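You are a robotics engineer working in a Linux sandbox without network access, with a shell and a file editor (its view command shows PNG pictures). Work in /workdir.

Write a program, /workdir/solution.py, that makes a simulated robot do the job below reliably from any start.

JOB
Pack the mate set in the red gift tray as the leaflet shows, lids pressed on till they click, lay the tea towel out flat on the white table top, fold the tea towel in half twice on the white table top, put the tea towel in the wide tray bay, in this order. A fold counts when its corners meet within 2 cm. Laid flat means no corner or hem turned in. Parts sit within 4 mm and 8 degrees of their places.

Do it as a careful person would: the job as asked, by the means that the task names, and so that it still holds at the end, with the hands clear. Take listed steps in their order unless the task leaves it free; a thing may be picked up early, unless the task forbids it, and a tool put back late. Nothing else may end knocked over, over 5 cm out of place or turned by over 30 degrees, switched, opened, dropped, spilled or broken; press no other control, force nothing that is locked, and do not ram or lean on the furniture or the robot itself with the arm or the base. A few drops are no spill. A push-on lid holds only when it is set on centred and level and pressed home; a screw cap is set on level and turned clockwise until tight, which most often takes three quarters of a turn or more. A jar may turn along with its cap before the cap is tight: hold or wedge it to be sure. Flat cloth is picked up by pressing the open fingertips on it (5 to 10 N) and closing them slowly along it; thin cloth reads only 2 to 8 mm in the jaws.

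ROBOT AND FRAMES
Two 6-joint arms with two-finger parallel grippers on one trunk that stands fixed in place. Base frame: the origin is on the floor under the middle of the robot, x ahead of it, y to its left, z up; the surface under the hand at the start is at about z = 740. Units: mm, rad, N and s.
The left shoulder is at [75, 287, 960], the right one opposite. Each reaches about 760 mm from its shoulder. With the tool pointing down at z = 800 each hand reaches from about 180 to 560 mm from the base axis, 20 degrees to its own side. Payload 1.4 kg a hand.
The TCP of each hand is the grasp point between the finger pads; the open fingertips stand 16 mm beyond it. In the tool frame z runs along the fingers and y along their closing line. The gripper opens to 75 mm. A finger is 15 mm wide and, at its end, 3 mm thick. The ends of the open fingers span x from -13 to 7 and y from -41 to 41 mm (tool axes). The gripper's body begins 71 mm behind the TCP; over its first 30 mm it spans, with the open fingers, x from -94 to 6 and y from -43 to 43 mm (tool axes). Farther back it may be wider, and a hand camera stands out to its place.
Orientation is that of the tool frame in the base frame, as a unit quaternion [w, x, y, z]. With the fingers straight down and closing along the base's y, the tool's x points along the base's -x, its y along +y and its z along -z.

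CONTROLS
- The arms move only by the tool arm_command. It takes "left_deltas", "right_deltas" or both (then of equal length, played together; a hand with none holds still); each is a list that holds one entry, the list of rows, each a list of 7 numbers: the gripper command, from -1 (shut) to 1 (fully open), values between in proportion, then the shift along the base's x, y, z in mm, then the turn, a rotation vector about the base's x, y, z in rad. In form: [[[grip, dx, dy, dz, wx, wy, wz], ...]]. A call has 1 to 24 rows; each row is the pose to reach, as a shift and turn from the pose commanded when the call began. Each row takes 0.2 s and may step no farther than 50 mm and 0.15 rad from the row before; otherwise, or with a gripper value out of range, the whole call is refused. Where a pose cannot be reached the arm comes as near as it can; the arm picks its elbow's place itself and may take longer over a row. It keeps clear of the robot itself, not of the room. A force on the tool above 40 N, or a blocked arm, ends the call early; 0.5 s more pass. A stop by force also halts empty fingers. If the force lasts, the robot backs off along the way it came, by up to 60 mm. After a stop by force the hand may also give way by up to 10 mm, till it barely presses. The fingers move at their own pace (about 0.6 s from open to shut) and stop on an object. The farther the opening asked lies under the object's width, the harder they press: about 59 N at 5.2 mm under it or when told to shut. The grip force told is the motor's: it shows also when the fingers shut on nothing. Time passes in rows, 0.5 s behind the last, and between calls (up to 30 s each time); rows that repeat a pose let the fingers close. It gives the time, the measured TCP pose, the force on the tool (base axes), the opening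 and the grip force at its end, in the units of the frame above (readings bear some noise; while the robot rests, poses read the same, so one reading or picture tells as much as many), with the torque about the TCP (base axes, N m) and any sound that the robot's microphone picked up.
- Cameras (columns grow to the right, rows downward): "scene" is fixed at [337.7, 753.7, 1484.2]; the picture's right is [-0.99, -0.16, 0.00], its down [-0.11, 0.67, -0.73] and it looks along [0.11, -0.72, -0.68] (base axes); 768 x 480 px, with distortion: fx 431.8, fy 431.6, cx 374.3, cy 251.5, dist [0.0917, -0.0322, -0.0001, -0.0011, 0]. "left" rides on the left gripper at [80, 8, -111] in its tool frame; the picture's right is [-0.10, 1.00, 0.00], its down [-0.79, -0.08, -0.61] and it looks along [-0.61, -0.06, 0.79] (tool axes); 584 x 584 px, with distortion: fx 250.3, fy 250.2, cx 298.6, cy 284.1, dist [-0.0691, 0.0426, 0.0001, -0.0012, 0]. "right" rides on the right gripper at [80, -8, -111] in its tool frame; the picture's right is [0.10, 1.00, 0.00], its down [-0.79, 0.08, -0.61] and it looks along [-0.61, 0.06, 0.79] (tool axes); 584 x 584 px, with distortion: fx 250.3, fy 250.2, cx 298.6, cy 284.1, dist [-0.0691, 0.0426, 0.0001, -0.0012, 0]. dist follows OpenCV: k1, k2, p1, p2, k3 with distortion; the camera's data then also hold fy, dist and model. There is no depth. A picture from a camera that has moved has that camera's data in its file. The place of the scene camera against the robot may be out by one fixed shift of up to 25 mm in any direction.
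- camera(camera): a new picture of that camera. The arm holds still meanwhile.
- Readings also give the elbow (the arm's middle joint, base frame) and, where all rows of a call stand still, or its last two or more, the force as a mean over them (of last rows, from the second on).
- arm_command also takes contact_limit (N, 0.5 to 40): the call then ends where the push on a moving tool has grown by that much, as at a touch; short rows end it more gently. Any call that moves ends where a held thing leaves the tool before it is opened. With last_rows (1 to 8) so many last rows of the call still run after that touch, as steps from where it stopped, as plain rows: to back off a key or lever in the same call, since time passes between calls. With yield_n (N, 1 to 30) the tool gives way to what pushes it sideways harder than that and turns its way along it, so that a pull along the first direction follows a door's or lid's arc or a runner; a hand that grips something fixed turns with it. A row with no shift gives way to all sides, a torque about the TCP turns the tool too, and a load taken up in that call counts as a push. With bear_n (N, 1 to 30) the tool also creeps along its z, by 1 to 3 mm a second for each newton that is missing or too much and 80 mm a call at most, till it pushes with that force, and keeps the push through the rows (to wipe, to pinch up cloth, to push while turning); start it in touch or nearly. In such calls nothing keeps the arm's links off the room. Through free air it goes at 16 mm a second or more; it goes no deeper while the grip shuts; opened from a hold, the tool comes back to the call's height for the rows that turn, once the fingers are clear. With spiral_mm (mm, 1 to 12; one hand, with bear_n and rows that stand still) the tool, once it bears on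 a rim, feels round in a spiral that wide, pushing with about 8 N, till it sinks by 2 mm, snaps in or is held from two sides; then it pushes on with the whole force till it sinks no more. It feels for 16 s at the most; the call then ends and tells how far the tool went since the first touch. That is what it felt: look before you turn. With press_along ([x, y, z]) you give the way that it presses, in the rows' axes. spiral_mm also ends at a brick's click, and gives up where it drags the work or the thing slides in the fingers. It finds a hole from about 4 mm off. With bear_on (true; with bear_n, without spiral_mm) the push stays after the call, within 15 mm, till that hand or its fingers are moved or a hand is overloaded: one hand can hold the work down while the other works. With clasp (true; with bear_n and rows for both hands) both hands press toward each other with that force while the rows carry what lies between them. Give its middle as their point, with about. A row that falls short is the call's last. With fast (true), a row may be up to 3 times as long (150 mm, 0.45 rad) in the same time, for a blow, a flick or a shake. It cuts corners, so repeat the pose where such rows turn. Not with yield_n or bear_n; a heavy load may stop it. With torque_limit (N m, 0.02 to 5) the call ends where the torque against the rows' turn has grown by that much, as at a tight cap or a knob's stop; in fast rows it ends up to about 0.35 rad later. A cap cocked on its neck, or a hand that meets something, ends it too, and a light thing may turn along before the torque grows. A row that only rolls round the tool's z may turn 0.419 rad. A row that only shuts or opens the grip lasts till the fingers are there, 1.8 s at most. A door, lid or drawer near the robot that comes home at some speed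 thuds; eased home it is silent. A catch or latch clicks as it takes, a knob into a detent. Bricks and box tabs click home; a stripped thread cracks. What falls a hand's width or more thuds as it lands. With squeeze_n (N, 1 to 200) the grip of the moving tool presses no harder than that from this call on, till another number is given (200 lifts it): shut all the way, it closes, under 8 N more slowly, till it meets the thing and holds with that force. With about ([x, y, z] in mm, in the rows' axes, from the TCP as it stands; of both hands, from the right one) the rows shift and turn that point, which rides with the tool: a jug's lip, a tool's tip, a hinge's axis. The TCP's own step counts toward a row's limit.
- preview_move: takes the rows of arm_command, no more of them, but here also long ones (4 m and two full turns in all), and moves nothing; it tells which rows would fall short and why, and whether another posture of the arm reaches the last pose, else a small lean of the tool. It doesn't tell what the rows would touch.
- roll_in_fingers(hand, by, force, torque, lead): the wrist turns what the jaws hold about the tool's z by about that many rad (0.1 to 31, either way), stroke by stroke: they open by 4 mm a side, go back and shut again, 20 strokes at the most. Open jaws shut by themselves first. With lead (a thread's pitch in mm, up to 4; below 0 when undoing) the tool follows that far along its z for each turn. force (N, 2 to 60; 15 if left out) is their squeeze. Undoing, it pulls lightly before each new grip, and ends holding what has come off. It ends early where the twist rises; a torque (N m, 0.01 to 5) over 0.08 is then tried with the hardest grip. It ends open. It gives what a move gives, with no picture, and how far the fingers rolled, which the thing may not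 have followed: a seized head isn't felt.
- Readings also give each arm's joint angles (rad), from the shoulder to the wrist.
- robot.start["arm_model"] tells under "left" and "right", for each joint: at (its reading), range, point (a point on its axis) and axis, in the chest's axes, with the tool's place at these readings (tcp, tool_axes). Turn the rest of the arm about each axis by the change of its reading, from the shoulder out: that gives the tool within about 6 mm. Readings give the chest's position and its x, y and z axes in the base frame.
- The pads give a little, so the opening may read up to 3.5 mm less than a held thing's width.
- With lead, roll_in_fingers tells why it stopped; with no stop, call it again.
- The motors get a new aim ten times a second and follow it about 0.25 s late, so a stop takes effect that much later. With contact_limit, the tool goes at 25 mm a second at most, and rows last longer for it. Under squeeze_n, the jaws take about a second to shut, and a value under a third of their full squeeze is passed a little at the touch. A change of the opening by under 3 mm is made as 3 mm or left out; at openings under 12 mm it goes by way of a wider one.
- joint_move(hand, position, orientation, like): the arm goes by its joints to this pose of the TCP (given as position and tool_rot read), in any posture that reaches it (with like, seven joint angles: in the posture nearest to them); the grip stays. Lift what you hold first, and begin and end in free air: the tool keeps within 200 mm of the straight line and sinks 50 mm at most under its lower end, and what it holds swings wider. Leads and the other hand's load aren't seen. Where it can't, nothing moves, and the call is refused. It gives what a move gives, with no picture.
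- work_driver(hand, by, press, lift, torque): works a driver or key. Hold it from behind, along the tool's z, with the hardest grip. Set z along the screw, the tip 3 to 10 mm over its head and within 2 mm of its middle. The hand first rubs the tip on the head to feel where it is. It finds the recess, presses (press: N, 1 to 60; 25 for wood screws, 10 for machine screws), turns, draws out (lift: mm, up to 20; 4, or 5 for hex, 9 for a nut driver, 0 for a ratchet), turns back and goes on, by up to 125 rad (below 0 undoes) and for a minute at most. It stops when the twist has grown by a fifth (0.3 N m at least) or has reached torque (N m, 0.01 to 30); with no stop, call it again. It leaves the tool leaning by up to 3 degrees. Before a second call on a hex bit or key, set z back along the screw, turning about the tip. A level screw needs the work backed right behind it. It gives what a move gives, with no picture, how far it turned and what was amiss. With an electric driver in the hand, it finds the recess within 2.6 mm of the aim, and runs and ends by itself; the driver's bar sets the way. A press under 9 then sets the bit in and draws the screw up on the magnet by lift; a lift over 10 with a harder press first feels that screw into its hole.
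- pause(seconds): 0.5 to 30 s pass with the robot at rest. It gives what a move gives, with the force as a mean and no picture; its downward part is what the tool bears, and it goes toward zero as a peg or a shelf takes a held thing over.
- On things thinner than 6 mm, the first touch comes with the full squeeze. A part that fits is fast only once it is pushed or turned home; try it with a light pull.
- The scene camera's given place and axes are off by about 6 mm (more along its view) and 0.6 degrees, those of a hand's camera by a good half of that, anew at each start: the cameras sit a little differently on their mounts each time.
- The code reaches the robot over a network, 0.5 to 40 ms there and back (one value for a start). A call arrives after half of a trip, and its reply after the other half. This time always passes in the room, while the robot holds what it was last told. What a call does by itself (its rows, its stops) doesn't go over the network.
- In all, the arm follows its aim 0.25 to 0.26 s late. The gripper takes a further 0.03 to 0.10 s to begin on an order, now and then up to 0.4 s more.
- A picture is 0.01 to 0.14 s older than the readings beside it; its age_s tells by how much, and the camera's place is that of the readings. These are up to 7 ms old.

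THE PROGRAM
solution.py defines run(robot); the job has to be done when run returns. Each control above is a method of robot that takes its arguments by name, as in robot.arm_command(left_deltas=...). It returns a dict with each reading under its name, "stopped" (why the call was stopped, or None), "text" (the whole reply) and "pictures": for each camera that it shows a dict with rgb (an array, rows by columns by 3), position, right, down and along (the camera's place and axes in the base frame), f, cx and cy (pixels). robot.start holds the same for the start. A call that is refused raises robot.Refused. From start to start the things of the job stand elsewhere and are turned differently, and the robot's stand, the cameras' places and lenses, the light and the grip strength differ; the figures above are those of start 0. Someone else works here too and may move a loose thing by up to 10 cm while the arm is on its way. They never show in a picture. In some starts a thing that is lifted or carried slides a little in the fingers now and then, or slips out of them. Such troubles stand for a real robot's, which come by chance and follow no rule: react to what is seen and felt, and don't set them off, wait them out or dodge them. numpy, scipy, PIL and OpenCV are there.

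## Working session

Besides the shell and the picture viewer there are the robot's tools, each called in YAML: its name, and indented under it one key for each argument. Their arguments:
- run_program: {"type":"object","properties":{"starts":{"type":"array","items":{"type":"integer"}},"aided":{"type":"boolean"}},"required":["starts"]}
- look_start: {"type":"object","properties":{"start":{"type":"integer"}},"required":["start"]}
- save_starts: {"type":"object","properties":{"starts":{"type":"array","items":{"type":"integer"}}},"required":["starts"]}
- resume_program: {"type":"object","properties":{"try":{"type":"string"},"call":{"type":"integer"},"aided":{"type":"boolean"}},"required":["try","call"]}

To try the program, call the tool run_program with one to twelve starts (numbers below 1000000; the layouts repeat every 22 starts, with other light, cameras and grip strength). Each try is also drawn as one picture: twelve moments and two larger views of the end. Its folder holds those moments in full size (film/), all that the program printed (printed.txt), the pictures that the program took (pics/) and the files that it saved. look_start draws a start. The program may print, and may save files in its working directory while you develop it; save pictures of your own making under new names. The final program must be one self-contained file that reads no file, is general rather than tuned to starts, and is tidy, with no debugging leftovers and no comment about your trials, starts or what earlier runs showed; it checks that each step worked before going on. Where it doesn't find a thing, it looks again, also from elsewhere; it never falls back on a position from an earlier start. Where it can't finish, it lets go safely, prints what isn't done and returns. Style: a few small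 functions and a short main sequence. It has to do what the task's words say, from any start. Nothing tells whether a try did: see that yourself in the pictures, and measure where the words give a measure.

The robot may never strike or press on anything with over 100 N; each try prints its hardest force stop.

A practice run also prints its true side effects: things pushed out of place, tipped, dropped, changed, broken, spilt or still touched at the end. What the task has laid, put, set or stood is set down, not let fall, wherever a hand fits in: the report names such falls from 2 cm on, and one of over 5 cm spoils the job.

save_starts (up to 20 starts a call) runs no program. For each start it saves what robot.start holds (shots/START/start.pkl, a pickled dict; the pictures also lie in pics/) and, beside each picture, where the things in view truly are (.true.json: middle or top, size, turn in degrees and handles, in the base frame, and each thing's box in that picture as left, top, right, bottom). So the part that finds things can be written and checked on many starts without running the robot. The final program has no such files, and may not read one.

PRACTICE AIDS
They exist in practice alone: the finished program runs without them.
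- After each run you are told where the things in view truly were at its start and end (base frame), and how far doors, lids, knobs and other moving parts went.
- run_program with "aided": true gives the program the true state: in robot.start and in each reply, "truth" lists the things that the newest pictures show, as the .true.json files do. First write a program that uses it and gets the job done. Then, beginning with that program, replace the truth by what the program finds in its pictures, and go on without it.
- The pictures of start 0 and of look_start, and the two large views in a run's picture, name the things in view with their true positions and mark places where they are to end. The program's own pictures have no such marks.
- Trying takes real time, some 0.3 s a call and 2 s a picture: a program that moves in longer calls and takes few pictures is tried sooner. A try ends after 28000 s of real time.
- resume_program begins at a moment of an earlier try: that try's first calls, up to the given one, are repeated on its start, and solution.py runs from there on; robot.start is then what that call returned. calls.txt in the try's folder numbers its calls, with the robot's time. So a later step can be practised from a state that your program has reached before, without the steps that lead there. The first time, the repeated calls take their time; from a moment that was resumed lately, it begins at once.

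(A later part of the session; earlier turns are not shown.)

```bash
cd /workdir; ls; ls src dev; wc -l src/*.py; cat src/core.py
```

```text
build.py
dev
pics
runs
shots
solution.py
src
start0
v
dev:
c1.py
fing.py
fit1.py
fit2.pkl
fit2.py
fit3.py
g1.py
g2.py
g3.py
heap.py
k1.pkl
k1.py
k2.py
kin.py
l1.py
l2.py
lg.sh
lib0.py
m1.py
m2.py
m3.py
mont.py
off.py
p1.py
r1.py
r2.py
s1.py
s2.py
s3.py
sc.py
show.py
state.py
sum.py
sum2.py
t1.py
t2.py
top.py
vis.py
w1.py
w2.py
w3.py
w4.py
z.py
zc.py
zk.py
zz.py

src:
core.py
debug.py
exp.py
fold.py
hands.py
hands_old.py
pack.py
parts.py
state.py
towel.py
tray.py
vision.py
x1.py
x10.py
x11.py
x12.py
x13.py
x2.py
x3.py
x4.py
x5.py
x6.py
x7.py
x8.py
x9.py
   288 src/core.py
    56 src/debug.py
    28 src/exp.py
    74 src/fold.py
   309 src/hands.py
   210 src/hands_old.py
   318 src/pack.py
   130 src/parts.py
    16 src/state.py
    89 src/towel.py
   127 src/tray.py
   138 src/vision.py
    52 src/x1.py
    67 src/x10.py
    45 src/x11.py
    24 src/x12.py
    39 src/x13.py
    70 src/x2.py
    18 src/x3.py
    14 src/x4.py
    67 src/x5.py
    65 src/x6.py
    43 src/x7.py
    46 src/x8.py
    29 src/x9.py
  2362 total
"""Packs the mate set in the gift tray, then spreads, folds and packs the tea towel."""
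from itertools import product

import cv2
import numpy as np
from scipy.cluster.hierarchy import fclusterdata
from scipy.interpolate import CubicSpline
from scipy.ndimage import map_coordinates
from scipy.optimize import least_squares
from scipy.spatial.distance import cdist, pdist
from scipy.spatial.transform import Rotation

TABLE = 740.0
UP = np.array([0.0, 0.0, 1.0])
DOWN = np.diag([-1.0, 1.0, -1.0])


class Trouble(Exception):
    """A step could not be done."""


# ---------------------------------------------------------------- geometry

def turn(rotvec):
    return cv2.Rodrigues(np.asarray(rotvec, float))[0]


def turn_vector(matrix):
    return Rotation.from_matrix(matrix).as_rotvec()


def about(axis, angle):
    return turn(np.eye(3)[axis] * angle)


def unit(v):
    v = np.asarray(v, float)
    return v / (np.linalg.norm(v, axis=-1, keepdims=True) + 1e-9)


def length(v):
    return np.linalg.norm(v, axis=-1)


def at(point, z):
    return np.array([point[0], point[1], z], float)


def heading(v):
    return np.degrees(np.arctan2(v[1], v[0]))


def toward(degrees):
    return np.array([np.cos(np.radians(degrees)), np.sin(np.radians(degrees)), 0.0])


def wrap(degrees, period=360):
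    return (degrees + period / 2) % period - period / 2


def placed(pose, points):
    """Points of a thing's own frame, for the thing at this pose. A pose is a point and a frame."""
    return pose[0] + np.asarray(points, float) @ pose[1].T


def joined(first, second):
    return placed(first, second[0]), first[1] @ second[1]


def undone(pose):
    return -pose[0] @ pose[1], pose[1].T


def camera_pose(picture):
    left, _, right = np.linalg.svd(np.transpose([picture["right"], picture["down"], picture["along"]]))
    return np.array(picture["position"], float), left @ right


def facing(yaw, tilt=0.0):
    """Fingers down, camera looking toward `yaw`, fingertips swung forward by `tilt` degrees."""
    return about(2, np.radians(yaw)) @ about(1, -np.radians(tilt)) @ DOWN


# ---------------------------------------------------------------- arms

JOINT_LOW = np.array([-2.4, -1.35, 0.62, -1.45, -1.4, -1.96])
JOINT_HIGH = np.array([2.4, 1.95, 2.75, 1.45, 1.4, 1.96])
STIFFNESS = np.array([50.0, 75, 80, 10, 5, 5]) * 1000  # N mm per rad
LEANS = sorted(product(range(-48, 100, 3), range(-30, 31, 10), range(-90, 91, 15)), key=lambda angles: np.abs(angles) @ [1, 1.4, 2.5])
HAND_BALLS = np.array([(x, side * y, z, radius) for side in (1, -1) for x, y, z, radius in (
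    (4, 35, 12, 4), (-4, 35, 12, 4), (2, 37, -3, 4), (-14, 37, -3, 4), (0, 40, -22, 7), (-26, 40, -22, 7),
    (-4, 46, -42, 10), (-38, 46, -42, 10), (-10, 30, -84, 17), (-45, 30, -84, 17), (-80, 30, -84, 17),
    (-20, 50, -115, 25), (-70, 50, -115, 25), (80, 14, -120, 28), (35, 0, -125, 25), (60, 0, -70, 6), (42, 0, -35, 6))])


def forward(q):
    """Pose of the TCP, from the foot of the arm, at the joint angles q."""
    frame = about(2, q[0])
    point = frame @ [20, 0, 0]
    for angle, link in ((q[1], [0, 0, 264]), (q[2] - np.pi / 2, [245, 0, 60]), (q[3] - np.pi / 2, [0, 0, -74])):
        frame = frame @ about(1, angle)
        point = point + frame @ link
    frame = frame @ about(0, q[4]) @ about(2, -q[5])
    return point + frame @ [-44, 0, -166], frame @ DOWN


def inverse(point, frame):
    """Joint angles for a pose of the TCP; beyond its reach the arm is taken as stretched."""
    wrist = point - frame @ [44, 0, 166]
    swing = np.arctan2(wrist[1], wrist[0])
    local = about(2, -swing) @ frame
    pitch = np.arctan2(local[0, 2], -local[2, 2])
    out = np.hypot(wrist[0], wrist[1]) - 20 - 74 * np.sin(pitch)
    up = wrist[2] + 74 * np.cos(pitch)
    upper, fore = 264, np.hypot(245, 60)
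    bend = np.arccos(np.clip((out ** 2 + up ** 2 - upper ** 2 - fore ** 2) / (2 * upper * fore), -1, 1))
    shoulder = np.arctan2(out, up) - np.arctan2(fore * np.sin(bend), upper + fore * np.cos(bend))
    elbow = bend + np.arctan2(60, 245)
    return np.array([swing, shoulder, elbow, np.pi - pitch - shoulder - elbow,
                     np.arcsin(np.clip(local[1, 2], -1, 1)), np.arctan2(local[1, 0], local[1, 1])])


def friction(q):
    """How far each joint stays behind its command."""
    return np.radians([0.22, max(0.52, 0.0018 * (length(forward(q)[0][:2]) - 40)), 0.48, 0.43, 0.33, 0.33])


def give(q):
    """How far each joint gives way to a push of 1 N from below."""
    return np.array([forward(q + step)[0][2] - forward(q)[0][2] for step in np.eye(6) * 0.001]) * 1000 / STIFFNESS


def off_base(pose):
    """How far the hand stays from the robot's base plate, which overhangs the table."""
    x, y, z = placed(pose, HAND_BALLS[:, :3]).T
    return (length(np.maximum(np.c_[x - 163, np.abs(y) - 475, np.abs(z - 877) - 42], 0)) - HAND_BALLS[:, 3]).min()


class Arm:
    """One arm. Its poses are true ones: the readings, corrected by what its camera has seen."""

    def __init__(self, robot, name):
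        self.robot, self.name = robot, name
        self.side = 1 if name == "left" else -1
        self.foot = np.array([60.0, 300.0 * self.side, 960.0])
        self.errors = np.zeros(12)  # joint offsets, shift of the foot, turn of the camera
        self.lens_shift = np.zeros(3)
        self.white = np.full(3, 190.0)
        self.lag = self.lead = self.strain = np.zeros(6)
        self.read(robot.start)
        self.gap = self.opening
        self.mount = joined(undone(self.pose()), camera_pose(robot.start["pictures"][name]))

    def read(self, reply):
        w, x, y, z = reply[self.name + "_tool_rot"]
        self.q = inverse(reply[self.name + "_position"] - self.foot, Rotation.from_quat([x, y, z, w]).as_matrix())
        self.opening, self.grip = reply[self.name + "_opening"], reply[self.name + "_grasp_force"]
        self.force = np.array(reply[self.name + "_wrist_force"], float)

    def pose(self, q=None, errors=None):
        errors = self.errors if errors is None else errors
        point, frame = forward((self.q if q is None else q) + errors[:6])
        return point + self.foot + errors[6:9], frame

    def eye(self, q=None, errors=None):
        """The true pose of the hand's camera."""
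        errors = self.errors if errors is None else errors
        return joined(self.pose(q, errors), (self.mount[0] + self.lens_shift, self.mount[1] @ turn(errors[9:])))

    @property
    def point(self):
        return self.pose()[0]

    @property
    def frame(self):
        return self.pose()[1]

    def joints(self, point, frame):
        return inverse(point - self.foot - self.errors[6:9], frame) - self.errors[:6]

    def reaches(self, point, frame, margin=0.0):
        q = self.joints(point, frame)
        return bool(np.all(q > JOINT_LOW + margin) and np.all(q < JOINT_HIGH - margin))

    def bearing(self, point):
        return heading(np.asarray(point)[:2] - self.foot[:2])

    def leaned(self, point, frame):
        """The frame, swung outward, sideways or round just far enough for the arm to reach the point."""
        axes = np.radians([toward(self.bearing(point) - 90), toward(self.bearing(point))])
        for least, (*lean, spin) in product((0, -15), LEANS):
            swung = turn(lean @ axes) @ about(2, np.radians(spin)) @ frame
            if self.reaches(point, swung) and off_base((point, swung)) > least:
                return swung
        raise Trouble(f"the {self.name} hand cannot reach {np.round(point)}")

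    def commands(self, poses, pushes):
        """Joint angles to command for these true poses and downward pushes, each joint led by its friction."""
        q, lag, result = self.q + self.strain, self.lag - self.strain, []
        for pose, push in zip(poses, pushes):
            goal = self.joints(*pose)
            self.strain = -push * give(goal) if push else np.zeros(6)
            lag = np.clip(lag + 8 * (goal + self.strain - q), -friction(goal), friction(goal))
            q = goal + self.strain
            result.append(q + lag)
        self.lead = lag
        return result

    def follow(self, reply, command, touching):
        """Takes in a reply and keeps track of how far the command leads each joint."""
        self.read(reply)
        self.lag, band = command - self.q, friction(self.q)
        if reply["stopped"] or not touching:
            self.lag = np.where(np.abs(self.lead) > 0.95 * band, self.lead, np.clip(self.lag, -band, band))
            self.strain = np.zeros(6)


def between(start, end, share):
    """The pose that lies this share of the way from one pose to another."""
    return (start[0] + (end[0] - start[0]) * share,
            turn(turn_vector(end[1] @ start[1].T) * share) @ start[1])


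def in_rows(paths, step):
    """Cuts paths of equally many poses into rows that are no longer than `step`."""
    here = {arm: arm.pose() for arm in paths}
    rows = {arm: [] for arm in paths}
    for index in range(len(next(iter(paths.values())))):
        count = max(max(length(path[index][0] - here[arm][0]) / step,
                        length(turn_vector(path[index][1] @ here[arm][1].T)) / 0.1) for arm, path in paths.items())
        count = max(1, int(np.ceil(count)))
        for arm, path in paths.items():
            for k in range(1, count + 1):
                point, frame = between(here[arm], path[index], k / count)
                rows[arm].append((point, frame if arm.reaches(point, frame, -0.05) else arm.leaned(point, frame)))
            here[arm] = path[index]
    return rows


def play(rows, gaps=None, pushes=None, **options):
    """Sends rows of true poses, optionally with finger gaps and downward pushes, in as many calls as it takes."""
    count = len(next(iter(rows.values())))
    touching, pushes = pushes is not None, np.zeros(count) + (0 if pushes is None else pushes)
    for first in range(0, count, 24):
        deltas, last = {}, {}
        for arm, poses in rows.items():
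            origin = previous = forward(arm.q + arm.lag)
            deltas[arm.name + "_deltas"] = [lines := []]
            for k, command in enumerate(arm.commands(poses[first:first + 24], pushes[first:])):
                pose = forward(command)
                size = max(length(pose[0] - previous[0]) / 49, length(turn_vector(pose[1] @ previous[1].T)) / 0.145)
                previous = pose = between(previous, pose, 1 / max(size, 1))
                arm.gap = gaps[arm][first + k] if gaps and arm in gaps else arm.gap
                lines.append([float(v) for v in (np.clip(arm.gap / 37.5 - 1, -1, 1), *(pose[0] - origin[0]),
                                                 *turn_vector(pose[1] @ origin[1].T))])
            last[arm] = inverse(*previous)
        reply = arm.robot.arm_command(**deltas, **options)
        for arm in rows:
            arm.follow(reply, last[arm], touching)
        note(reply, rows, first, options)  #D
        if reply["stopped"]:
            break
    return reply


def travel(paths, step=35.0, within=8.0, **options):
    """Moves one or both hands along their paths, and makes up for a miss at the end."""
    for _ in range(4):
        reply = play({arm: rows + rows[-1:] for arm, rows in in_rows(paths, step).items()}, **options)
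        paths = {arm: path[-1:] for arm, path in paths.items()}
        if reply["stopped"] or all(length(arm.point - path[0][0]) < within for arm, path in paths.items()):
            break
    return reply


def move(arm, point, frame=None, **options):
    return travel({arm: [(np.asarray(point, float), arm.frame if frame is None else frame)]}, **options)


def fingers(gaps, rows=3, **options):
    """Takes the fingers of one or both hands to these gaps while the hands hold still."""
    return play({arm: [arm.pose()] * (rows + 1) for arm in gaps},
                {arm: [*np.linspace(arm.gap, gap, rows + 1)[1:], gap] for arm, gap in gaps.items()}, **options)


def ease(*arms):
    """Takes the push off hands that press on something."""
    return play({arm: [arm.pose()] * 4 for arm in arms}, pushes=0)
```

```bash
cd /workdir; cat src/towel.py src/hands.py
```

```text
# ---------------------------------------------------------------- seeing the towel

TOWEL = np.array([460.0, 345.0])
CLOTH = TABLE + 2
GREEN = (-1, 2, -1)
STRIPES = (18.6, 34.6), (46.0, 53.0)
DOTS = np.array([(x, y, 0) for x in np.linspace(101.5, 358.5, 5) for y in np.linspace(48, 297, 4)])
DOT_RADII = np.array([8.2, 15.8, 0])


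def greens(view):
    mask = (view.tint(GREEN) > 0.42) & (view.g - view.r > -0.03) & (view.g - view.b > 0.12) & (view.g > -1.9)
    return cv2.medianBlur(np.uint8(mask), 3) & view.free


def green_points(view):
    """Points of the towel's stripes and dots, as they lie on the table."""
    pixels = pixels_of(greens(view))
    points = view.ground(pixels, CLOTH) if len(pixels) else np.zeros((0, 3))
    points = points[(np.abs(points[:, :2] - [390, 100]) < [270, 560]).all(1)]
    if len(points) < 30:
        return points[:0]
    points = points[::1 + len(points) // 1000]
    groups = fclusterdata(points, 85, "distance")
    return points[groups == np.bincount(groups).argmax()]


def corner_outline(view, eye):
    """A corner's own x runs along the long edge and its y along the short one."""
    curves = [DOTS[0] + circle(0, 1, 0, 340, 16) * DOT_RADII]
    for low, high in STRIPES:
        curves += [line([low, 70, 0], [low, 5, 0], 9), line([low + 2.5, 0, 0], [high - 2.5, 0, 0], 3), line([high, 5, 0], [high, 70, 0], 9)]
    layer = view.tint(GREEN)
    return [(points if eye[2] > 0 else points[::-1], layer) for points in curves]


def dots_in(view, height=CLOTH):
    """The middle of each dot in the picture, with the heading of its short axis."""
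    count, labels = cv2.connectedComponents(greens(view))
    for label in range(1, count):
        points = view.ground(pixels_of(labels == label), height)
        if len(points) > 15:
            sizes, axes = np.linalg.eigh(np.cov(points[:, :2].T))
            if np.all(np.abs(2 * np.sqrt(np.abs(sizes)) - DOT_RADII[:2]) < [4, 6]):
                yield points.mean(0), heading(axes[:, 0])


def by_dots(view, pose, spot, height=CLOTH):
    """A corner's pose, corrected so that the dots near this spot of the towel lie where they are seen; or None."""
    seen = np.array([middle for middle, _ in dots_in(view, height)]).reshape(-1, 3)
    seen = seen[(cdist(seen, placed(pose, DOTS)).min(1) < 28) & (length(seen - placed(pose, spot)) < 165)]
    if len(seen) < 2:
        return None
    expected = placed(pose, DOTS[cdist(seen, placed(pose, DOTS)).argmin(1)])
    first, second = (points - points.mean(0) for points in (expected, seen))
    swing = about(2, np.arctan2(np.cross(first, second)[:, 2].sum(), (first * second).sum()))
    say('dots', len(seen), seen.mean(0) - expected.mean(0), length(first @ swing.T - second).max().round(1))  #D
    return seen.mean(0) + swing @ (pose[0] - expected.mean(0)), swing @ pose[1]


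def corners_in(view, stacked=False):
    """The poses of the corners that lie open. In a stack, stripes of a lower layer may show beyond a corner."""
    green, found = greens(view), []
    stripe, hem = line([26.6, 8, 0], [26.6, 70, 0], 8), line([23, 7, 0], [30, 7, 0], 3)
    beyond = np.array([[x, -y - 24 * stacked, 0] for x in range(6, 47, 5) for y in (8, 15)])

    def covered(pose, points, mask=green):
        return sample(mask, view.project(placed(pose, points)), 0).mean()

    for (middle, yaw), swing, flip in product(dots_in(view), (0, 180), (0, np.pi)):
        frame = about(2, np.radians(yaw + swing)) @ about(0, flip)
        guess = middle - frame @ DOTS[0], frame
        if covered(guess, stripe) > 0.3 and covered(guess, beyond) < 0.5:
            scale = 250 / length(guess[0] - view.eye[0])
            pose, share = fit([view], corner_outline, guess, [6, 6, 4, 3, 3, 5], (round(9 * scale), round(1 + 3 * scale), 2))
            SCORE.append((pose[0], round(share, 2), covered(pose, stripe), round(covered(pose, beyond, view.free - green), 2)))  #D
            if (share > 0.68 and covered(pose, stripe) > 0.7 and covered(pose, hem) > 0.6
                    and covered(pose, beyond, view.free - green) > 0.9):
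                frame = about(2, np.radians(heading(pose[1][:, 0]))) @ about(0, np.pi * (pose[1][2, 2] < 0))
                found.append((view.ground(view.project(pose[0]), CLOTH + 3 * stacked)[0], frame))
    return found


def corner_near(corners, point, reach):
    """The corner nearest to a point, or None if there is none within reach."""
    apart = [length((pose[0] - point)[:2]) for pose in corners]
    return corners[np.argmin(apart)] if corners and min(apart) < reach else None


# ---------------------------------------------------------------- handling cloth

def tip_at(point, frame):
    """The hand's pose with its fingertips at this point."""
    return point - frame @ [7 * np.clip(-12 * frame[2, 0], -1, 1), 0, 16], frame


def tips(arm):
    return 2 * arm.point - tip_at(arm.point, arm.frame)[0]


def yaw_of(frame):
    return wrap(heading(frame[:, 1]) - 90)


def pinch_pose(arm, point, yaw, leeway=10):
    """The point, or else the nearest that can be reached, with a steep frame near this yaw that has level fingertips."""
    best = np.clip((point[0] - 480) / 4, 0, 16) * np.cos(np.radians(yaw))
    options = sorted(product(range(-leeway, leeway + 1, 10), range(-36, 61, 4)), key=lambda pair: abs(pair[0]) + abs(pair[1] - best))
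    for shift in range(0, 80, 8):
        spot = np.maximum(point + shift * unit(at([390, point[1]], point[2]) - point), [205, -1000, 0])
        for swing, tilt in options:
            poses = [tip_at(at(spot, TABLE + z), facing(yaw + swing, tilt)) for z in (0, 60)]
            if all(arm.reaches(*pose, 0.04) and off_base(pose) > 0 for pose in poses):
                return spot, poses[0][1]
    raise Trouble(f"the {arm.name} hand cannot reach the towel")


def sweep(paths, frames, step=30.0, within=12.0):
    """Takes the fingertips along these points; the hands lean away from the given frames only as reach demands."""
    def pose(arm, point):
        return tip_at(point, arm.leaned(tip_at(point, frames[arm])[0], frames[arm]))

    return travel({arm: [pose(arm, np.maximum(point, [195, -1000, 0])) for point in points] for arm, points in paths.items()}, step, within)


def towel_view(bench, arm, pose):
    """A picture from this pose of the open hand, without the packed half of the tray."""
    arm.gap = 75
    move(arm, pose[0], arm.leaned(*pose), step=45, within=25)
    view = View(arm)
    view.hide(placed(bench.tray, [(x, y, z) for x in (-150, 150) for y in (-212, -40) for z in (0, 100)]))
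    hide_board(view)  #D
    return view


def look_down(bench, arm, point, frame, height=165):
    """A close picture of a place on the table, from a hand that stands much as it will when it grips there."""
    return towel_view(bench, arm, (at(point, CLOTH) - frame @ [35, 0, height], frame))


def pinch(spots, gap, push=7):
    """Presses the open fingertips on the cloth, closes them along it and lifts a little. Tells whether they hold it."""
    def rows(heights):
        return {arm: [tip_at(at(point, floor[arm] + z), frame) for z in heights] for arm, (point, frame) in spots.items()}

    floor = {arm: TABLE for arm in spots}
    for arm in spots:
        arm.gap = gap
    travel(rows([80, 25]), 40, 4)
    play(rows([16, 8, 3, 2, 2, 2]), pushes=[0, 0, 0, 2, 4, 5])
    floor = {arm: tips(arm)[2] for arm in spots}
    say('floor', [round(z - TABLE, 1) for z in floor.values()])  #D
    for _ in range(3):
        gaps = [step for step in range(70, 12, -5) if step < min(arm.opening for arm in spots) - 3] + [0] * 5
        if not play(rows([0] * len(gaps)), {arm: gaps for arm in spots}, push)["stopped"]:
            break
    play(rows([0, 0, 6, 12, 12]), pushes=[3, 0, 0, 0, 0])
    say('held', [(arm.opening, arm.grip) for arm in spots])  #D
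    return has_cloth(*spots)


def has_cloth(*arms):
    return all(arm.gap < 9 and 0.7 < arm.opening < 22 and arm.grip > 1.5 for arm in arms)


def raise_hands(arms):
    """Draws the hands up from the table, round the robot's base plate."""
    sweep({arm: [np.maximum(tips(arm) + z * UP, [x, -1000, 0]) for x, z in ((215, 35), (262, 70), (280, 130))] for arm in arms},
          {arm: arm.frame for arm in arms}, 25, 40)


def release(arms, gap=50):
    """Opens the fingers just over the table and draws them up out of the cloth."""
    frames = {arm: facing(yaw_of(arm.frame)) for arm in arms}
    if any(tips(arm)[2] > TABLE + 45 for arm in arms):
        sweep({arm: [at(tips(arm), TABLE + 20)] for arm in arms}, frames)
    fingers({arm: max(gap, arm.gap) for arm in arms})
    raise_hands(arms)


def park(arm):
    move(arm, np.array([330, 500 * arm.side, 990.0]), facing(15 * arm.side, 5), step=45, within=50)


def overview(bench, stacked=False):
    """The open corners and the green points of the towel, from four pictures of the left hand."""
    park(bench.right)
    corners, green = [], []
    for x, y in ((280, 400), (390, 400), (370, 110), (270, 90)):
        view = towel_view(bench, bench.left, (np.array([x, bench.right_edge + y, 1020]), facing(0, 6)))
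        corners += [(length(pose[0] - view.eye[0]), pose) for pose in corners_in(view, stacked)]
        green.append(green_points(view))
    distinct = []
    for _, pose in sorted(corners, key=lambda entry: entry[0]):
        distinct += [] if corner_near(distinct, pose[0], 30) else [pose]
    say('corners', [c[0][:2].round() for c in distinct])  #D
    return distinct, np.vstack(green)


# ---------------------------------------------------------------- laying the towel out

CORNER_GRIP = np.array([29.0, 12.0, 0.0])
NEAR_EDGE = 208.0


def flat_corners(corners):
    """Near right, near left, far right and far left corner, if the towel lies flat in front of the robot; else None."""
    for first in corners:
        places = placed(first, [[0, 0, 0], [TOWEL[0], 0, 0], [0, TOWEL[1], 0], [*TOWEL, 0]])
        four = [corner_near(corners, place, 70) for place in places]
        if first[1][1, 0] > 0.95 and first[1][0, 1] > 0 and all(four):
            misses = pdist([pose[0][:2] for pose in four]) - pdist(places)
            say('flat misses', misses)  #D
            if np.abs(misses).max() < 20:
                return four
    return None


def extremes(points):
    return points[list(np.unravel_index(cdist(points, points).argmax(), (len(points),) * 2))]


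def ends_to_lift(corners, green, last):
    """The ends of what is most likely a long edge, rather far from the x at which the hands last let go."""
    options = [(500, extremes(green))]
    for pose in corners:
        ends = placed(pose, [[20, 0, 0], [TOWEL[0] - 20, 0, 0]])
        if other := corner_near(corners, ends[1], 90):
            ends[1], doubt = placed(other, [20, 0, 0]), 0
        else:
            nearest = green[length(green - placed(pose, [TOWEL[0] + 20, -30, 0])).argmin()]
            ends[1], doubt = nearest, 50 + 0.6 * length(nearest - ends[1])
        options.append((doubt - 0.4 * abs(ends[:, 0].mean() - last), ends))
    return sorted(min(options, key=lambda option: option[0])[1], key=lambda end: end @ toward(60))


def take_end(bench, arm, end, along, inward=None):
    """Pinches the corner, or else the outermost stripes, at one end of an edge. Returns the yaw for holding it, or None."""
    inward = along if inward is None else inward
    for attempt in range(3):
        yaw = heading(-along * arm.side) - 90
        view = look_down(bench, arm, end + 25 * inward, pinch_pose(arm, end + 15 * inward, yaw, 90)[1])
        green = green_points(view)
        corner = corner_near(corners_in(view), end, 60)
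        green = green[green[:, 1] > bench.right_edge - 40]
        if corner and corner[1][:, 0] @ along > 0.7:
            yaw, gap = heading(-corner[1][:, 0] * arm.side) - 90, 40 + 5 * attempt
            point = placed(corner, CORNER_GRIP + [4 * attempt, 3 * attempt, 0])
        elif len(green):
            outermost, gap = green[length(green - end + 60 * inward).argmin()], 46 + 6 * attempt
            point = green[length(green - outermost) < 38].mean(0) + 9 * attempt * inward
        else:
            return None
        point, frame = pinch_pose(arm, point, yaw, 90)
        say('take_end', arm.name, bool(corner), point, round(yaw), round(yaw_of(frame)), gap)  #D
        if pinch({arm: (point, frame)}, gap):
            return float(np.clip(wrap(yaw_of(frame) - yaw), -90, 90))
        release([arm])
    return None


def stretch(bench, frames):
    """Lifts the towel and draws the hands apart until it is taut. Returns the y of each hand, or None after a slip."""
    left, right = bench.left, bench.right
    start, span = bench.right_edge + 45, length(tips(left) - tips(right))
    raise_hands(frames)
    for wanted in np.arange(max(span - 25, 270), 580, 20):
        sweep({right: [[400, start, 960]], left: [[400, start + wanted, 960]]}, frames, within=40)
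        span = tips(left)[1] - tips(right)[1]
        say('stretch', round(wanted), round(span))  #D
        if not has_cloth(left, right):
            return None
        if 9 < wanted - span < 40:
            break
    return {right: start, left: start + span - 6}


def draw(sides, frames, way, step=25):
    """Takes both hands side by side along a way of (x, height over the table)."""
    sweep({arm: [[x, y, TABLE + z] for x, z in way] for arm, y in sides.items()}, frames, step)


def smooth_out(arms):
    """Opens the fingers along the cloth, so that the outer ones draw the pinched corners flat."""
    starts = {arm: (tips(arm), arm.frame) for arm in arms}
    play({arm: [tip_at(at(point, TABLE + z), frame) for z in (5, 2, 2, 2)] for arm, (point, frame) in starts.items()}, pushes=[0, 1, 2, 2])
    gaps = np.linspace(12, 56, 6)
    play({arm: [tip_at(tips(arm) + [0, arm.side * gap / 2, 0], arm.frame) for gap in gaps] for arm in arms}, {arm: gaps for arm in arms}, 2)
    ease(*arms)


def taut_way(size, drag):
    """The way that lays a hanging cloth down taut: distances still to go, and heights. Its free edge slides by `drag`."""
    return [(size * left + drag * share, max(size * height, 10)) for left, share, height in (
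        (1, 1, 1.06), (0.9, 1, 0.99), (0.73, 0.8, 0.9), (0.37, 0.5, 0.6), (0.135, 0.25, 0.3), (0.04, 0.1, 0.13), (0, 0, 0))]


def shake(arms, swing, count):
    """Shakes the hands to and fro."""
    rows = {arm.name + "_deltas": [[[-1.0, x, 0, 0, 0, 0, 0] for x in [swing, -swing] * count + [0] * 5]] for arm in arms}
    reply = arms[0].robot.arm_command(**rows, fast=True)
    for arm in arms:
        arm.read(reply)
    say('shake', swing, reply['stopped'], [arm.opening for arm in arms])  #D


def lay_out(bench, yaws, away):
    """Lets the towel hang from both hands and draws it down onto the table, away from the robot or toward it."""
    frames = {arm: facing(yaw, 16 * away * np.cos(np.radians(yaw))) for arm, yaw in yaws.items()}
    if sides := stretch(bench, frames):
        along_hem = TOWEL[1] < sides[bench.left] - sides[bench.right] < TOWEL[0]
        inset = 10 if along_hem else 40
        end, sign = (NEAR_EDGE + TOWEL[1] - inset, -1) if away else (NEAR_EDGE + inset, 1)
        way = [(end + sign * distance, height) for distance, height in
               (taut_way(TOWEL[1] - 10, 20) if away else [(355, 360), (333, 315), (215, 205), (100, 103), (25, 35), (10, 20), (0, 10)])]
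        draw(sides, frames, [(380, 410)] * 4)
        scene('hang')  #D
        for swing in V['swings']:
            shake(list(frames), swing, 5)
            scene(f'shaken {swing}')  #D
        draw(sides, frames, [(way[0][0], 410), way[0], way[0]])
        if V['film']:
            scene('way')
            for w in way[1:5]: draw(sides, frames, [w]); scene('way')
        else:
            draw(sides, frames, way[1:5])
        draw(sides, {arm: pinch_pose(arm, at([end, sides[arm]], CLOTH), yaw)[1] for arm, yaw in yaws.items()}, way[5:])
        scene('lay')  #D
        if along_hem and all(abs(yaw) < 35 for yaw in yaws.values()):
            smooth_out(list(frames))
    release(list(frames))


def take_heap(bench, green):
    """Takes a heap by its near end and by the stripes on its flank. Returns the yaws for holding it."""
    left, right = bench.left, bench.right
    near, far = sorted(extremes(green), key=lambda end: end[0])
    along = unit(far - near)
    across = np.cross(UP, along)
    for attempt in range(3):
        look_down(bench, right, near + 180 * along - 70 * across, facing(80))
        c = corners() + bench.d
        point, frame = pinch_pose(right, at(c[2], CLOTH) - 26 * along + (14 + 8 * attempt) * across, heading(along) + 90, 30)
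        say('take_end', 'right', False, point, 0, round(yaw_of(frame)), 44)
        if pinch({right: (point, frame)}, 44):
            break
        release([right])
    else:
        return {right: None}
    yaws = {right: 0}
    sweep({right: [tips(right) + [0, -20, 25], at(tips(right) + [10, -130, 0], TABLE + 80)]}, {right: facing(60, 10)})
    look_down(bench, left, near + 60 * along, facing(0, -10))
    point, frame = pinch_pose(left, at(corners()[3] + bench.d, CLOTH) + 62 * along + 8 * across, heading(-along) - 90, 90)
    say('take_end', 'left', False, point, 0, round(yaw_of(frame)), 44)
    yaws[left] = float(np.clip(wrap(yaw_of(frame) - heading(-along) + 90), -90, 90)) if pinch({left: (point, frame)}, 44) else None
    return yaws


def make_room(right, target):
    """Swings the right hand, with its corner, round the place that the left hand is going to."""
    offset = at(tips(right) - target, 0)
    if offset[1] > -250:
        side = np.sign(offset[0])
        goal = target + [side * min(abs(offset[0]), np.sqrt(max(length(offset) ** 2 - 290 ** 2, 0))), -290, 0]
        raise_hands([right])
        sweep({right: [at([np.clip(goal[0], 290, 480), goal[1]], TABLE + 90)]}, {right: right.frame})


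def spread(bench):
    """Lifts and lays the towel until it lies flat. Returns its corners."""
    left, right = bench.left, bench.right
    last = NEAR_EDGE
    for attempt in range(V['lays'] + 1):
        TAG[0] = 'T overview'  #D
        corners, green = overview(bench)
        if four := true_flat(bench, attempt == V['lays']):
            return four
        if attempt == V['lays']: break  #D
        if len(green) < 30:
            raise Trouble("the towel is not to be seen")
        park(left)
        TAG[0] = 'T end'  #D
        if attempt == 0:
            yaws, away = take_heap(bench, green), False
        else:
            first, second = ends_to_lift(corners, green, last)
            yaws, away = {right: take_end(bench, right, first, unit(second - first))}, np.cross(second - first, green.mean(0) - first)[2] > 0
            if yaws[right] is not None:
                make_room(right, second)
                yaws[left] = take_end(bench, left, second, unit(first - second))
        if None in yaws.values():
            release([right])
        else:
            lay_out(bench, yaws, away)
            last = NEAR_EDGE + TOWEL[1] * away
    raise Trouble("the towel does not lie flat")
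```

```bash
cd /workdir; cat src/fold.py src/x13.py src/exp.py src/debug.py; cat build.py
```

```text
# ---------------------------------------------------------------- folding the towel

def along_hem(first, second):
    """The pose of a corner, turned so that its long edge points at the other corner."""
    swing = heading(second[0] - first[0]) - heading(first[1][:, 0])
    return first[0], about(2, np.radians(swing)) @ first[1]


def crease_poses(arms, span, tilt, middle, yaw):
    """Poses of the hands at both ends of a crease. They lean apart, and about the crease as far as reach demands."""
    poses = {}
    for arm in arms:
        point, frame = middle + arm.side * span / 2 * toward(yaw), facing(yaw, -arm.side * tilt)
        options = [tip_at(point, turn(toward(yaw) * np.radians(lean)) @ frame) for lean in sorted(range(-75, 76, 3), key=abs)]
        fits = (pose for pose in options if arm.reaches(*pose, 0.03) and off_base(pose) > 0)
        poses[arm] = next(fits, None) or tip_at(point, arm.leaned(options[0][0], frame))
    return poses


def carry(arms, span, tilt, way, step):
    """Takes a crease along a way of (middle, yaw)."""
    poses = [crease_poses(arms, span, tilt, *stop) for stop in way]
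    return travel({arm: [pose[arm] for pose in poses] for arm in arms}, step, 12)


def fold_way(start, start_yaw, end, yaw, size, drag):
    """The way up into the hang, and the way down onto the table with the crease leading. A size below 0 leads away."""
    back, size = toward(yaw - 90) * np.sign(size), abs(size)
    down = [(at(end, TABLE + height) + distance * back, yaw) for distance, height in taut_way(size, drag)]
    top, middle = TABLE + size + 25, at([400, end[1]], 0)
    up = [(at(start + (middle - start) * share, TABLE + size * rise), start_yaw + (yaw - start_yaw) * share)
          for share, rise in ((0, 0.25), (0.15, 0.6), (0.5, 1.0))]
    return up + [(at(middle, top), yaw), (at(down[0][0], top), yaw), down[0]], down[1:]


def aim(bench, arm, corner, spot, yaw, look, height=CLOTH):
    """A spot of the towel, after a close look at the dots round it."""
    point = placed(corner, look)
    TAG[0] = 'T fold aim'  #D
    return by_dots(look_down(bench, arm, point, pinch_pose(arm, point, yaw)[1]), corner, spot, height) or corner


def crease(bench, spots, tilt, end, yaw, size, drag):
    """Lifts the pinched towel and draws it down doubled."""
    arms, ends = list(spots), {arm: tips(arm) for arm in spots}
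    line = ends[bench.left] - ends[bench.right]
    up, down = fold_way(sum(ends.values()) / 2, heading(line), end, yaw, size, drag)
    carry(arms, length(line) - 2, tilt, up + up[-1:] * 2, 20)
    scene('fold hang')  #D
    carry(arms, length(line) - 2, tilt, down, 15)
    scene('fold laid')  #D
    fingers({arm: 46 for arm in arms})
    lead = toward(yaw + 90) * np.sign(size)
    travel({arm: [(arm.point + 14 * lead + 15 * UP, arm.frame), (arm.point + 14 * lead + 60 * UP, arm.frame)] for arm in arms}, 15, 30)
    travel({arm: [(arm.point + 70 * arm.side * toward(yaw) + 60 * UP, arm.frame)] for arm in arms}, 30, 30)


def first_fold(bench, four):
    """Lifts the towel by the middles of its short edges and draws it down doubled, aslant."""
    left, right = bench.left, bench.right
    middle = TOWEL[1] / 2 + 2
    park(left)
    spots = {}
    for arm, two, inset in ((right, four[:2], 95), (left, four[1::-1], 45)):
        corner = aim(bench, arm, along_hem(*two), [15, middle, 0], 90, [inset, middle, 0])
        spots[arm] = pinch_pose(arm, placed(corner, [15, middle, 0]), 90 + wrap(heading(corner[1][:, 0]) - 90, 180))
    say('MID', [s[0] for s in spots.values()])  #D
    if pinch(spots, 44):
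        TAG[0] = 'T pinched'; View(left); View(right)  #D
        crease(bench, spots, 0, np.array([378, max(175, bench.right_edge + 210), 0]) + 86 * toward(20), 110, -172, 35)
    else:
        release([left, right])

def rel(): c = corners(); return (c - c.mean(0)).round().astype(int).tolist()
def strip_pose(b):
    R = b.right; cs = report(b, 'fold1'); c = corners() + b.d; c = c[np.argsort(c[:, 1])]
    two = [corner_near([k for k in cs if k[1][0, 1] > 0], e.mean(0), 40) or (at(e.mean(0), CLOTH), about(2, np.pi / 2) @ about(0, np.pi)) for e in (c[:2], c[2:])]
    pose = along_hem(*two); TAG[0] = 'T fold aim'
    return by_dots(look_down(b, R, placed(pose, [230, 70, 0]), facing(20)), pose, [230, 85, 0], CLOTH + 4) or pose
def second(b, gap, push):
    L, R = b.left, b.right; pose = strip_pose(b); before = corners()
    yaw = wrap(heading(pose[1][:, 1]), 180); mid = placed(pose, [230, 86, 0]); span = 122
    high = crease_poses([L, R], span + 60, 24, mid + 130 * UP, yaw)
    travel({L: [(high[L][0] + [0, 120, 0], high[L][1])], R: [high[R]]}, 40, 20); travel({L: [high[L]]}, 30, 20)
    spots = {a: (mid + a.side * span / 2 * toward(yaw), facing(yaw, -a.side * 24)) for a in (R, L)}
    ok = pinch(spots, gap, push); TAG[0] = 'T pinched'; View(R); View(L); say('MID2', gap, push, mid, yaw, R.opening, L.opening, (corners() - before)[:, :2].tolist())
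    crease(b, spots, 24, np.array([310, 110, 0.]), 85, 230, 25); report(b, 'fold2')
    return np.array([310, 110, CLOTH])
def transport(b, p, lean):
    R = b.right; TAG[0] = 'T packet'; look_down(b, R, p + [60, 0, 0], facing(85)); c = corners().mean(0) + b.d
    u = toward(-5); p = p + u * ((c - p) @ u - 228) + 18 * u
    f = turn(toward(85) * np.radians(-lean)) @ facing(85); R.gap = 44; low = tip_at(p, f)[0] + (22 * np.sin(np.radians(lean)) + 1) * UP; rows = lambda ys: {R: [(low + y * u + z * UP, f) for y, z in ys]}
    travel(rows([(-20, 70), (-25, 12)]), 30, 4); play(rows([(-25, 3), (-22, 0), (-15, 0), (-5, 0), (5, 0), (12, 0), (12, 0)]), pushes=[0, 1, 1, 1, 1, 1, 1])
    TAG[0] = 'T scooped'; View(R)
    g = np.r_[np.linspace(40, 12, 6), [0] * 5]; k = np.radians(lean)
    play(rows([(12 - (44 - w) / 2 * np.cos(k) * 0.5, -(44 - w) / 2 * np.sin(k) * 0.8) for w in np.maximum(g, 12)]), {R: g})
    if R.opening > 25: fingers({R: 0})
    say('MID3', R.opening, R.grip); View(R); say('RESULT pinched', rel())
    t = tips(R); F = {R: facing(90)}; sweep({R: [t + [25, 0, 60]]}, {R: f}, 20); sweep({R: [t + [120, 0, 200], t + [130, -20, 275]]}, F, 20)
    bay = placed(b.tray, BAY); way = [[bay[0] + 112 - d, bay[1], TABLE + 8 + h] for d, h in taut_way(215, 20)]
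    sweep({R: [[380, bay[1] + 60, 1030], at(way[0], 1030), way[0], way[0]]}, F, 20); scene('bay hang'); say('RESULT bayhang', rel())
    sweep({R: way[1:4]}, F, 15); sweep({R: way[4:]}, {R: about(1, np.radians(20)) @ F[R]}, 15)
    fingers({R: 36}); release([R], 36); TAG[0] = 'T bay'; look_down(b, R, bay, facing(0), 230); c = corners()
    say('RESULT bay', rel(), TRUTH['tea towel']['top_z'], c.mean(0) + b.d - bay)
def main(robot):
    b = fresh(robot); N = [0, 1, 2, 3, 4, 5, 6, 7, 8, 10, 11, 12].index(start_no())
    V.update(swings=[(24, 60), (60,), (40,)][N % 3], film=N in (0, 1, 8, 10), lays=4); say('variant', V)
    four = spread(b); scene('flat')
    first_fold(b, four)
    p = second(b, *[(72, 16), (62, 12)][N % 2])
    transport(b, p, 30)

class Desk: pass
V = dict(lays=4)
def fresh(robot):
    L, R = Arm(robot, 'left'), Arm(robot, 'right')
    TAG[0] = 'cal'; say('start', start_no())
    b = Desk(); b.left, b.right = L, R
    b.tray = calibrate(R)
    move(R, [330, -580, 1000], facing(-30, 10))
    calibrate(L, b.tray)
    b.d = b.tray[0] - at(TRUTH['red gift tray']['centre'], TABLE)
    b.right_edge = max(b.tray[0][1] + 212 + 50, -70)
    return b
def true_poses(b):
    c = corners() + b.d * [1, 1, 0]; out = []
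    for k in range(4):
        u, v = unit(at(c[[1, 0, 3, 2][k] if LONG01 else [3, 2, 1, 0][k]] - c[k], 0)), at(c[[3, 2, 1, 0][k] if LONG01 else [1, 0, 3, 2][k]] - c[k], 0)
        w = UP * np.sign(np.cross(u, v)[2]); out.append((at(c[k], CLOTH), np.c_[u, np.cross(w, u), w]))
    return out
LONG01 = True
def true_flat(b, anyway):
    c = corners(); ideal = np.array([[0, 0], [465, 0], [465, 349], [0, 349]])
    miss = pdist(c[:, :2]) - pdist(ideal); say('flat misses', miss.round(), c[:, 2], TRUTH['tea towel']['lies_open'])
    if np.abs(miss).max() < (40 if anyway else 13) and (anyway or c[:, 2].max() < 752) and TRUTH['tea towel']['lies_open'] > 0.93:
        P = sorted(true_poses(b), key=lambda p: p[0][0]); return sorted(P[:2], key=lambda p: p[0][1]) + sorted(P[2:], key=lambda p: p[0][1])
def report(b, tag):
    TAG[0] = f'T {tag} overview'; cs, g = overview(b, True); park(b.left); c = corners()
    say('RESULT', tag, *[(c[i] - c[j]).round() for i, j in ((0, 3), (1, 2), (0, 1), (3, 2))], TRUTH['tea towel']['top_z']); return cs


import pickle, time, traceback
np.set_printoptions(precision=1, suppress=True, linewidth=200)
LOG = open("log.txt", "w")
PICS = []
FITS = []
SCORE = [0, 0]
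TRUTH = {}
T0 = time.time()
def say(*a):
    print(*a, file=LOG, flush=True)
def note(reply, rows, first, options):
    for arm, poses in rows.items():
        p, R = poses[min(first + 23, len(poses) - 1)]
        say(f"  t{reply['time_s']:.1f} r{time.time()-T0:.0f} {arm.name[0]} n{len(poses)}", p, 'e', arm.point - p, np.degrees(turn_vector(arm.frame @ R.T)), 'F', arm.force, 'op', arm.opening, options or '', reply['stopped'] or '')
    extra = [l for l in reply['text'].split('\n') if not l.startswith(('left_', 'right_', 'chest', 'time_s')) and 'joints allow' not in l]
    extra = [l[:110] for l in extra if 'stops so far' not in l]
    if extra: say('    >>', extra)
TAG = ['']
def keep(reply, name, arm=None, tag=''):
    tag = tag or TAG[0]; del FITS[:]
    p = reply['pictures'][name]
    for t in reply.get('truth') or []: TRUTH[t['name']] = t
    PICS.append(dict(cam=name, tag=tag, taken=reply.get('taken'), pic={k: (cv2.imencode('.png', np.array(p[k]))[1] if k == 'rgb' else p[k]) for k in p.keys()}, truth=reply.get('truth'),
        arm=arm and {k: v for k, v in arm.__dict__.items() if k != 'robot'}))
    t = TRUTH.get('tea towel')
    say('PIC', len(PICS) - 1, name, tag, *((np.array(t['own_corners']).astype(int).tolist(), t['lies_open'], t['top_z']) if t and (tag.startswith('T') or name == 'scene') else ()))
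def shot(robot, name, arm=None, tag='T'):
    keep(robot.camera(camera=name), name, arm, tag)
def corners():
    return np.array(TRUTH['tea towel']['own_corners'])
def run(robot):
    ROBOT.append(robot)
    try:
        main(robot)
    except Exception:
        say(traceback.format_exc()); print(traceback.format_exc()[-150:])
    pickle.dump(PICS, open('log.pkl', 'wb'))
NAMES = {("tin", "green"): "green yerba tin", ("tin", "pink"): "pink sugar tin", ("tin", "orange"): "orange coffee tin", ("cup", "cup"): "wooden mate cup",
         ("lid", "green"): "green tin lid", ("lid", "pink"): "pink tin lid", ("lid", "orange"): "orange tin lid", "straw": "steel drinking straw"}
def true_miss(key):
    if NAMES[key] not in TRUTH: return ''
    t, tr = TRUTH[NAMES[key]], TRUTH['red gift tray']
    P = at(tr['centre'], 740), about(2, np.radians(wrap(tr['yaw'], 90)))
    goal = STRAW_SEAT[0] if key == 'straw' else at(RINGS[key[1]], SEAT_HEIGHTS[key[0]] + HEIGHTS[key[0]] / 2)
    return f"TRUE {placed(P, goal) - t['centre']} tilt {t['tilt']} tray {tr['centre'][:2]} {tr['yaw']}"
SCENES = np.array([[338, 754, 1484], [236, 1400, 1979], [-519, 797, 2226], [156, -425, 1776], [208, -835, 1928], [-326, 812, 2268], [331, 1068, 1771], [42, -158, 2112], [104, 756, 1421], [116, 385, 1684], [344, 506, 1565], [246, 730, 1453], [-216, 669, 1892], [68, 250, 2211], [-287, 766, 2322], [-362, -1708, 2275], [163, 761, 1502], [169, -710, 1705], [14, 1080, 1592], [42, -868, 2013], [-100, -1410, 1892], [262, -1164, 1674], [230, 790, 1944], [-216, 1721, 2261], [68, 263, 1856], [169, -256, 1815], [301, -577, 1696], [211, -574, 1701], [310, 1028, 1818], [230, -591, 1612], [183, -901, 1413], [209, 607, 1507], [78, 858, 1632], [-60, 1000, 2182], [78, -877, 1955], [-503, 854, 2146], [-17, 392, 1730], [175, 710, 1536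], [-796, -2533, 1814], [73, 913, 1107]])
ROBOT = []
def start_no():
    return int(length(SCENES - ROBOT[0].start['pictures']['scene']['position']).argmin())
def scene(tag):
    shot(ROBOT[0], 'scene', None, tag)
def hide_board(view):
    for n in ('green tin lid', 'green yerba tin'):
        if n in TRUTH: view.hide(np.vstack([circle(TRUTH[n]['centre'] + np.array([0, 0, z]), 55) for z in ((-10, 15) if 'lid' in n else (-45, 45))]))
import sys
parts=sys.argv[1:]
src=''.join(open(f'src/{p}.py').read() for p in parts)
compile(src,'solution.py','exec')
open('solution.py','w').write(src)
```

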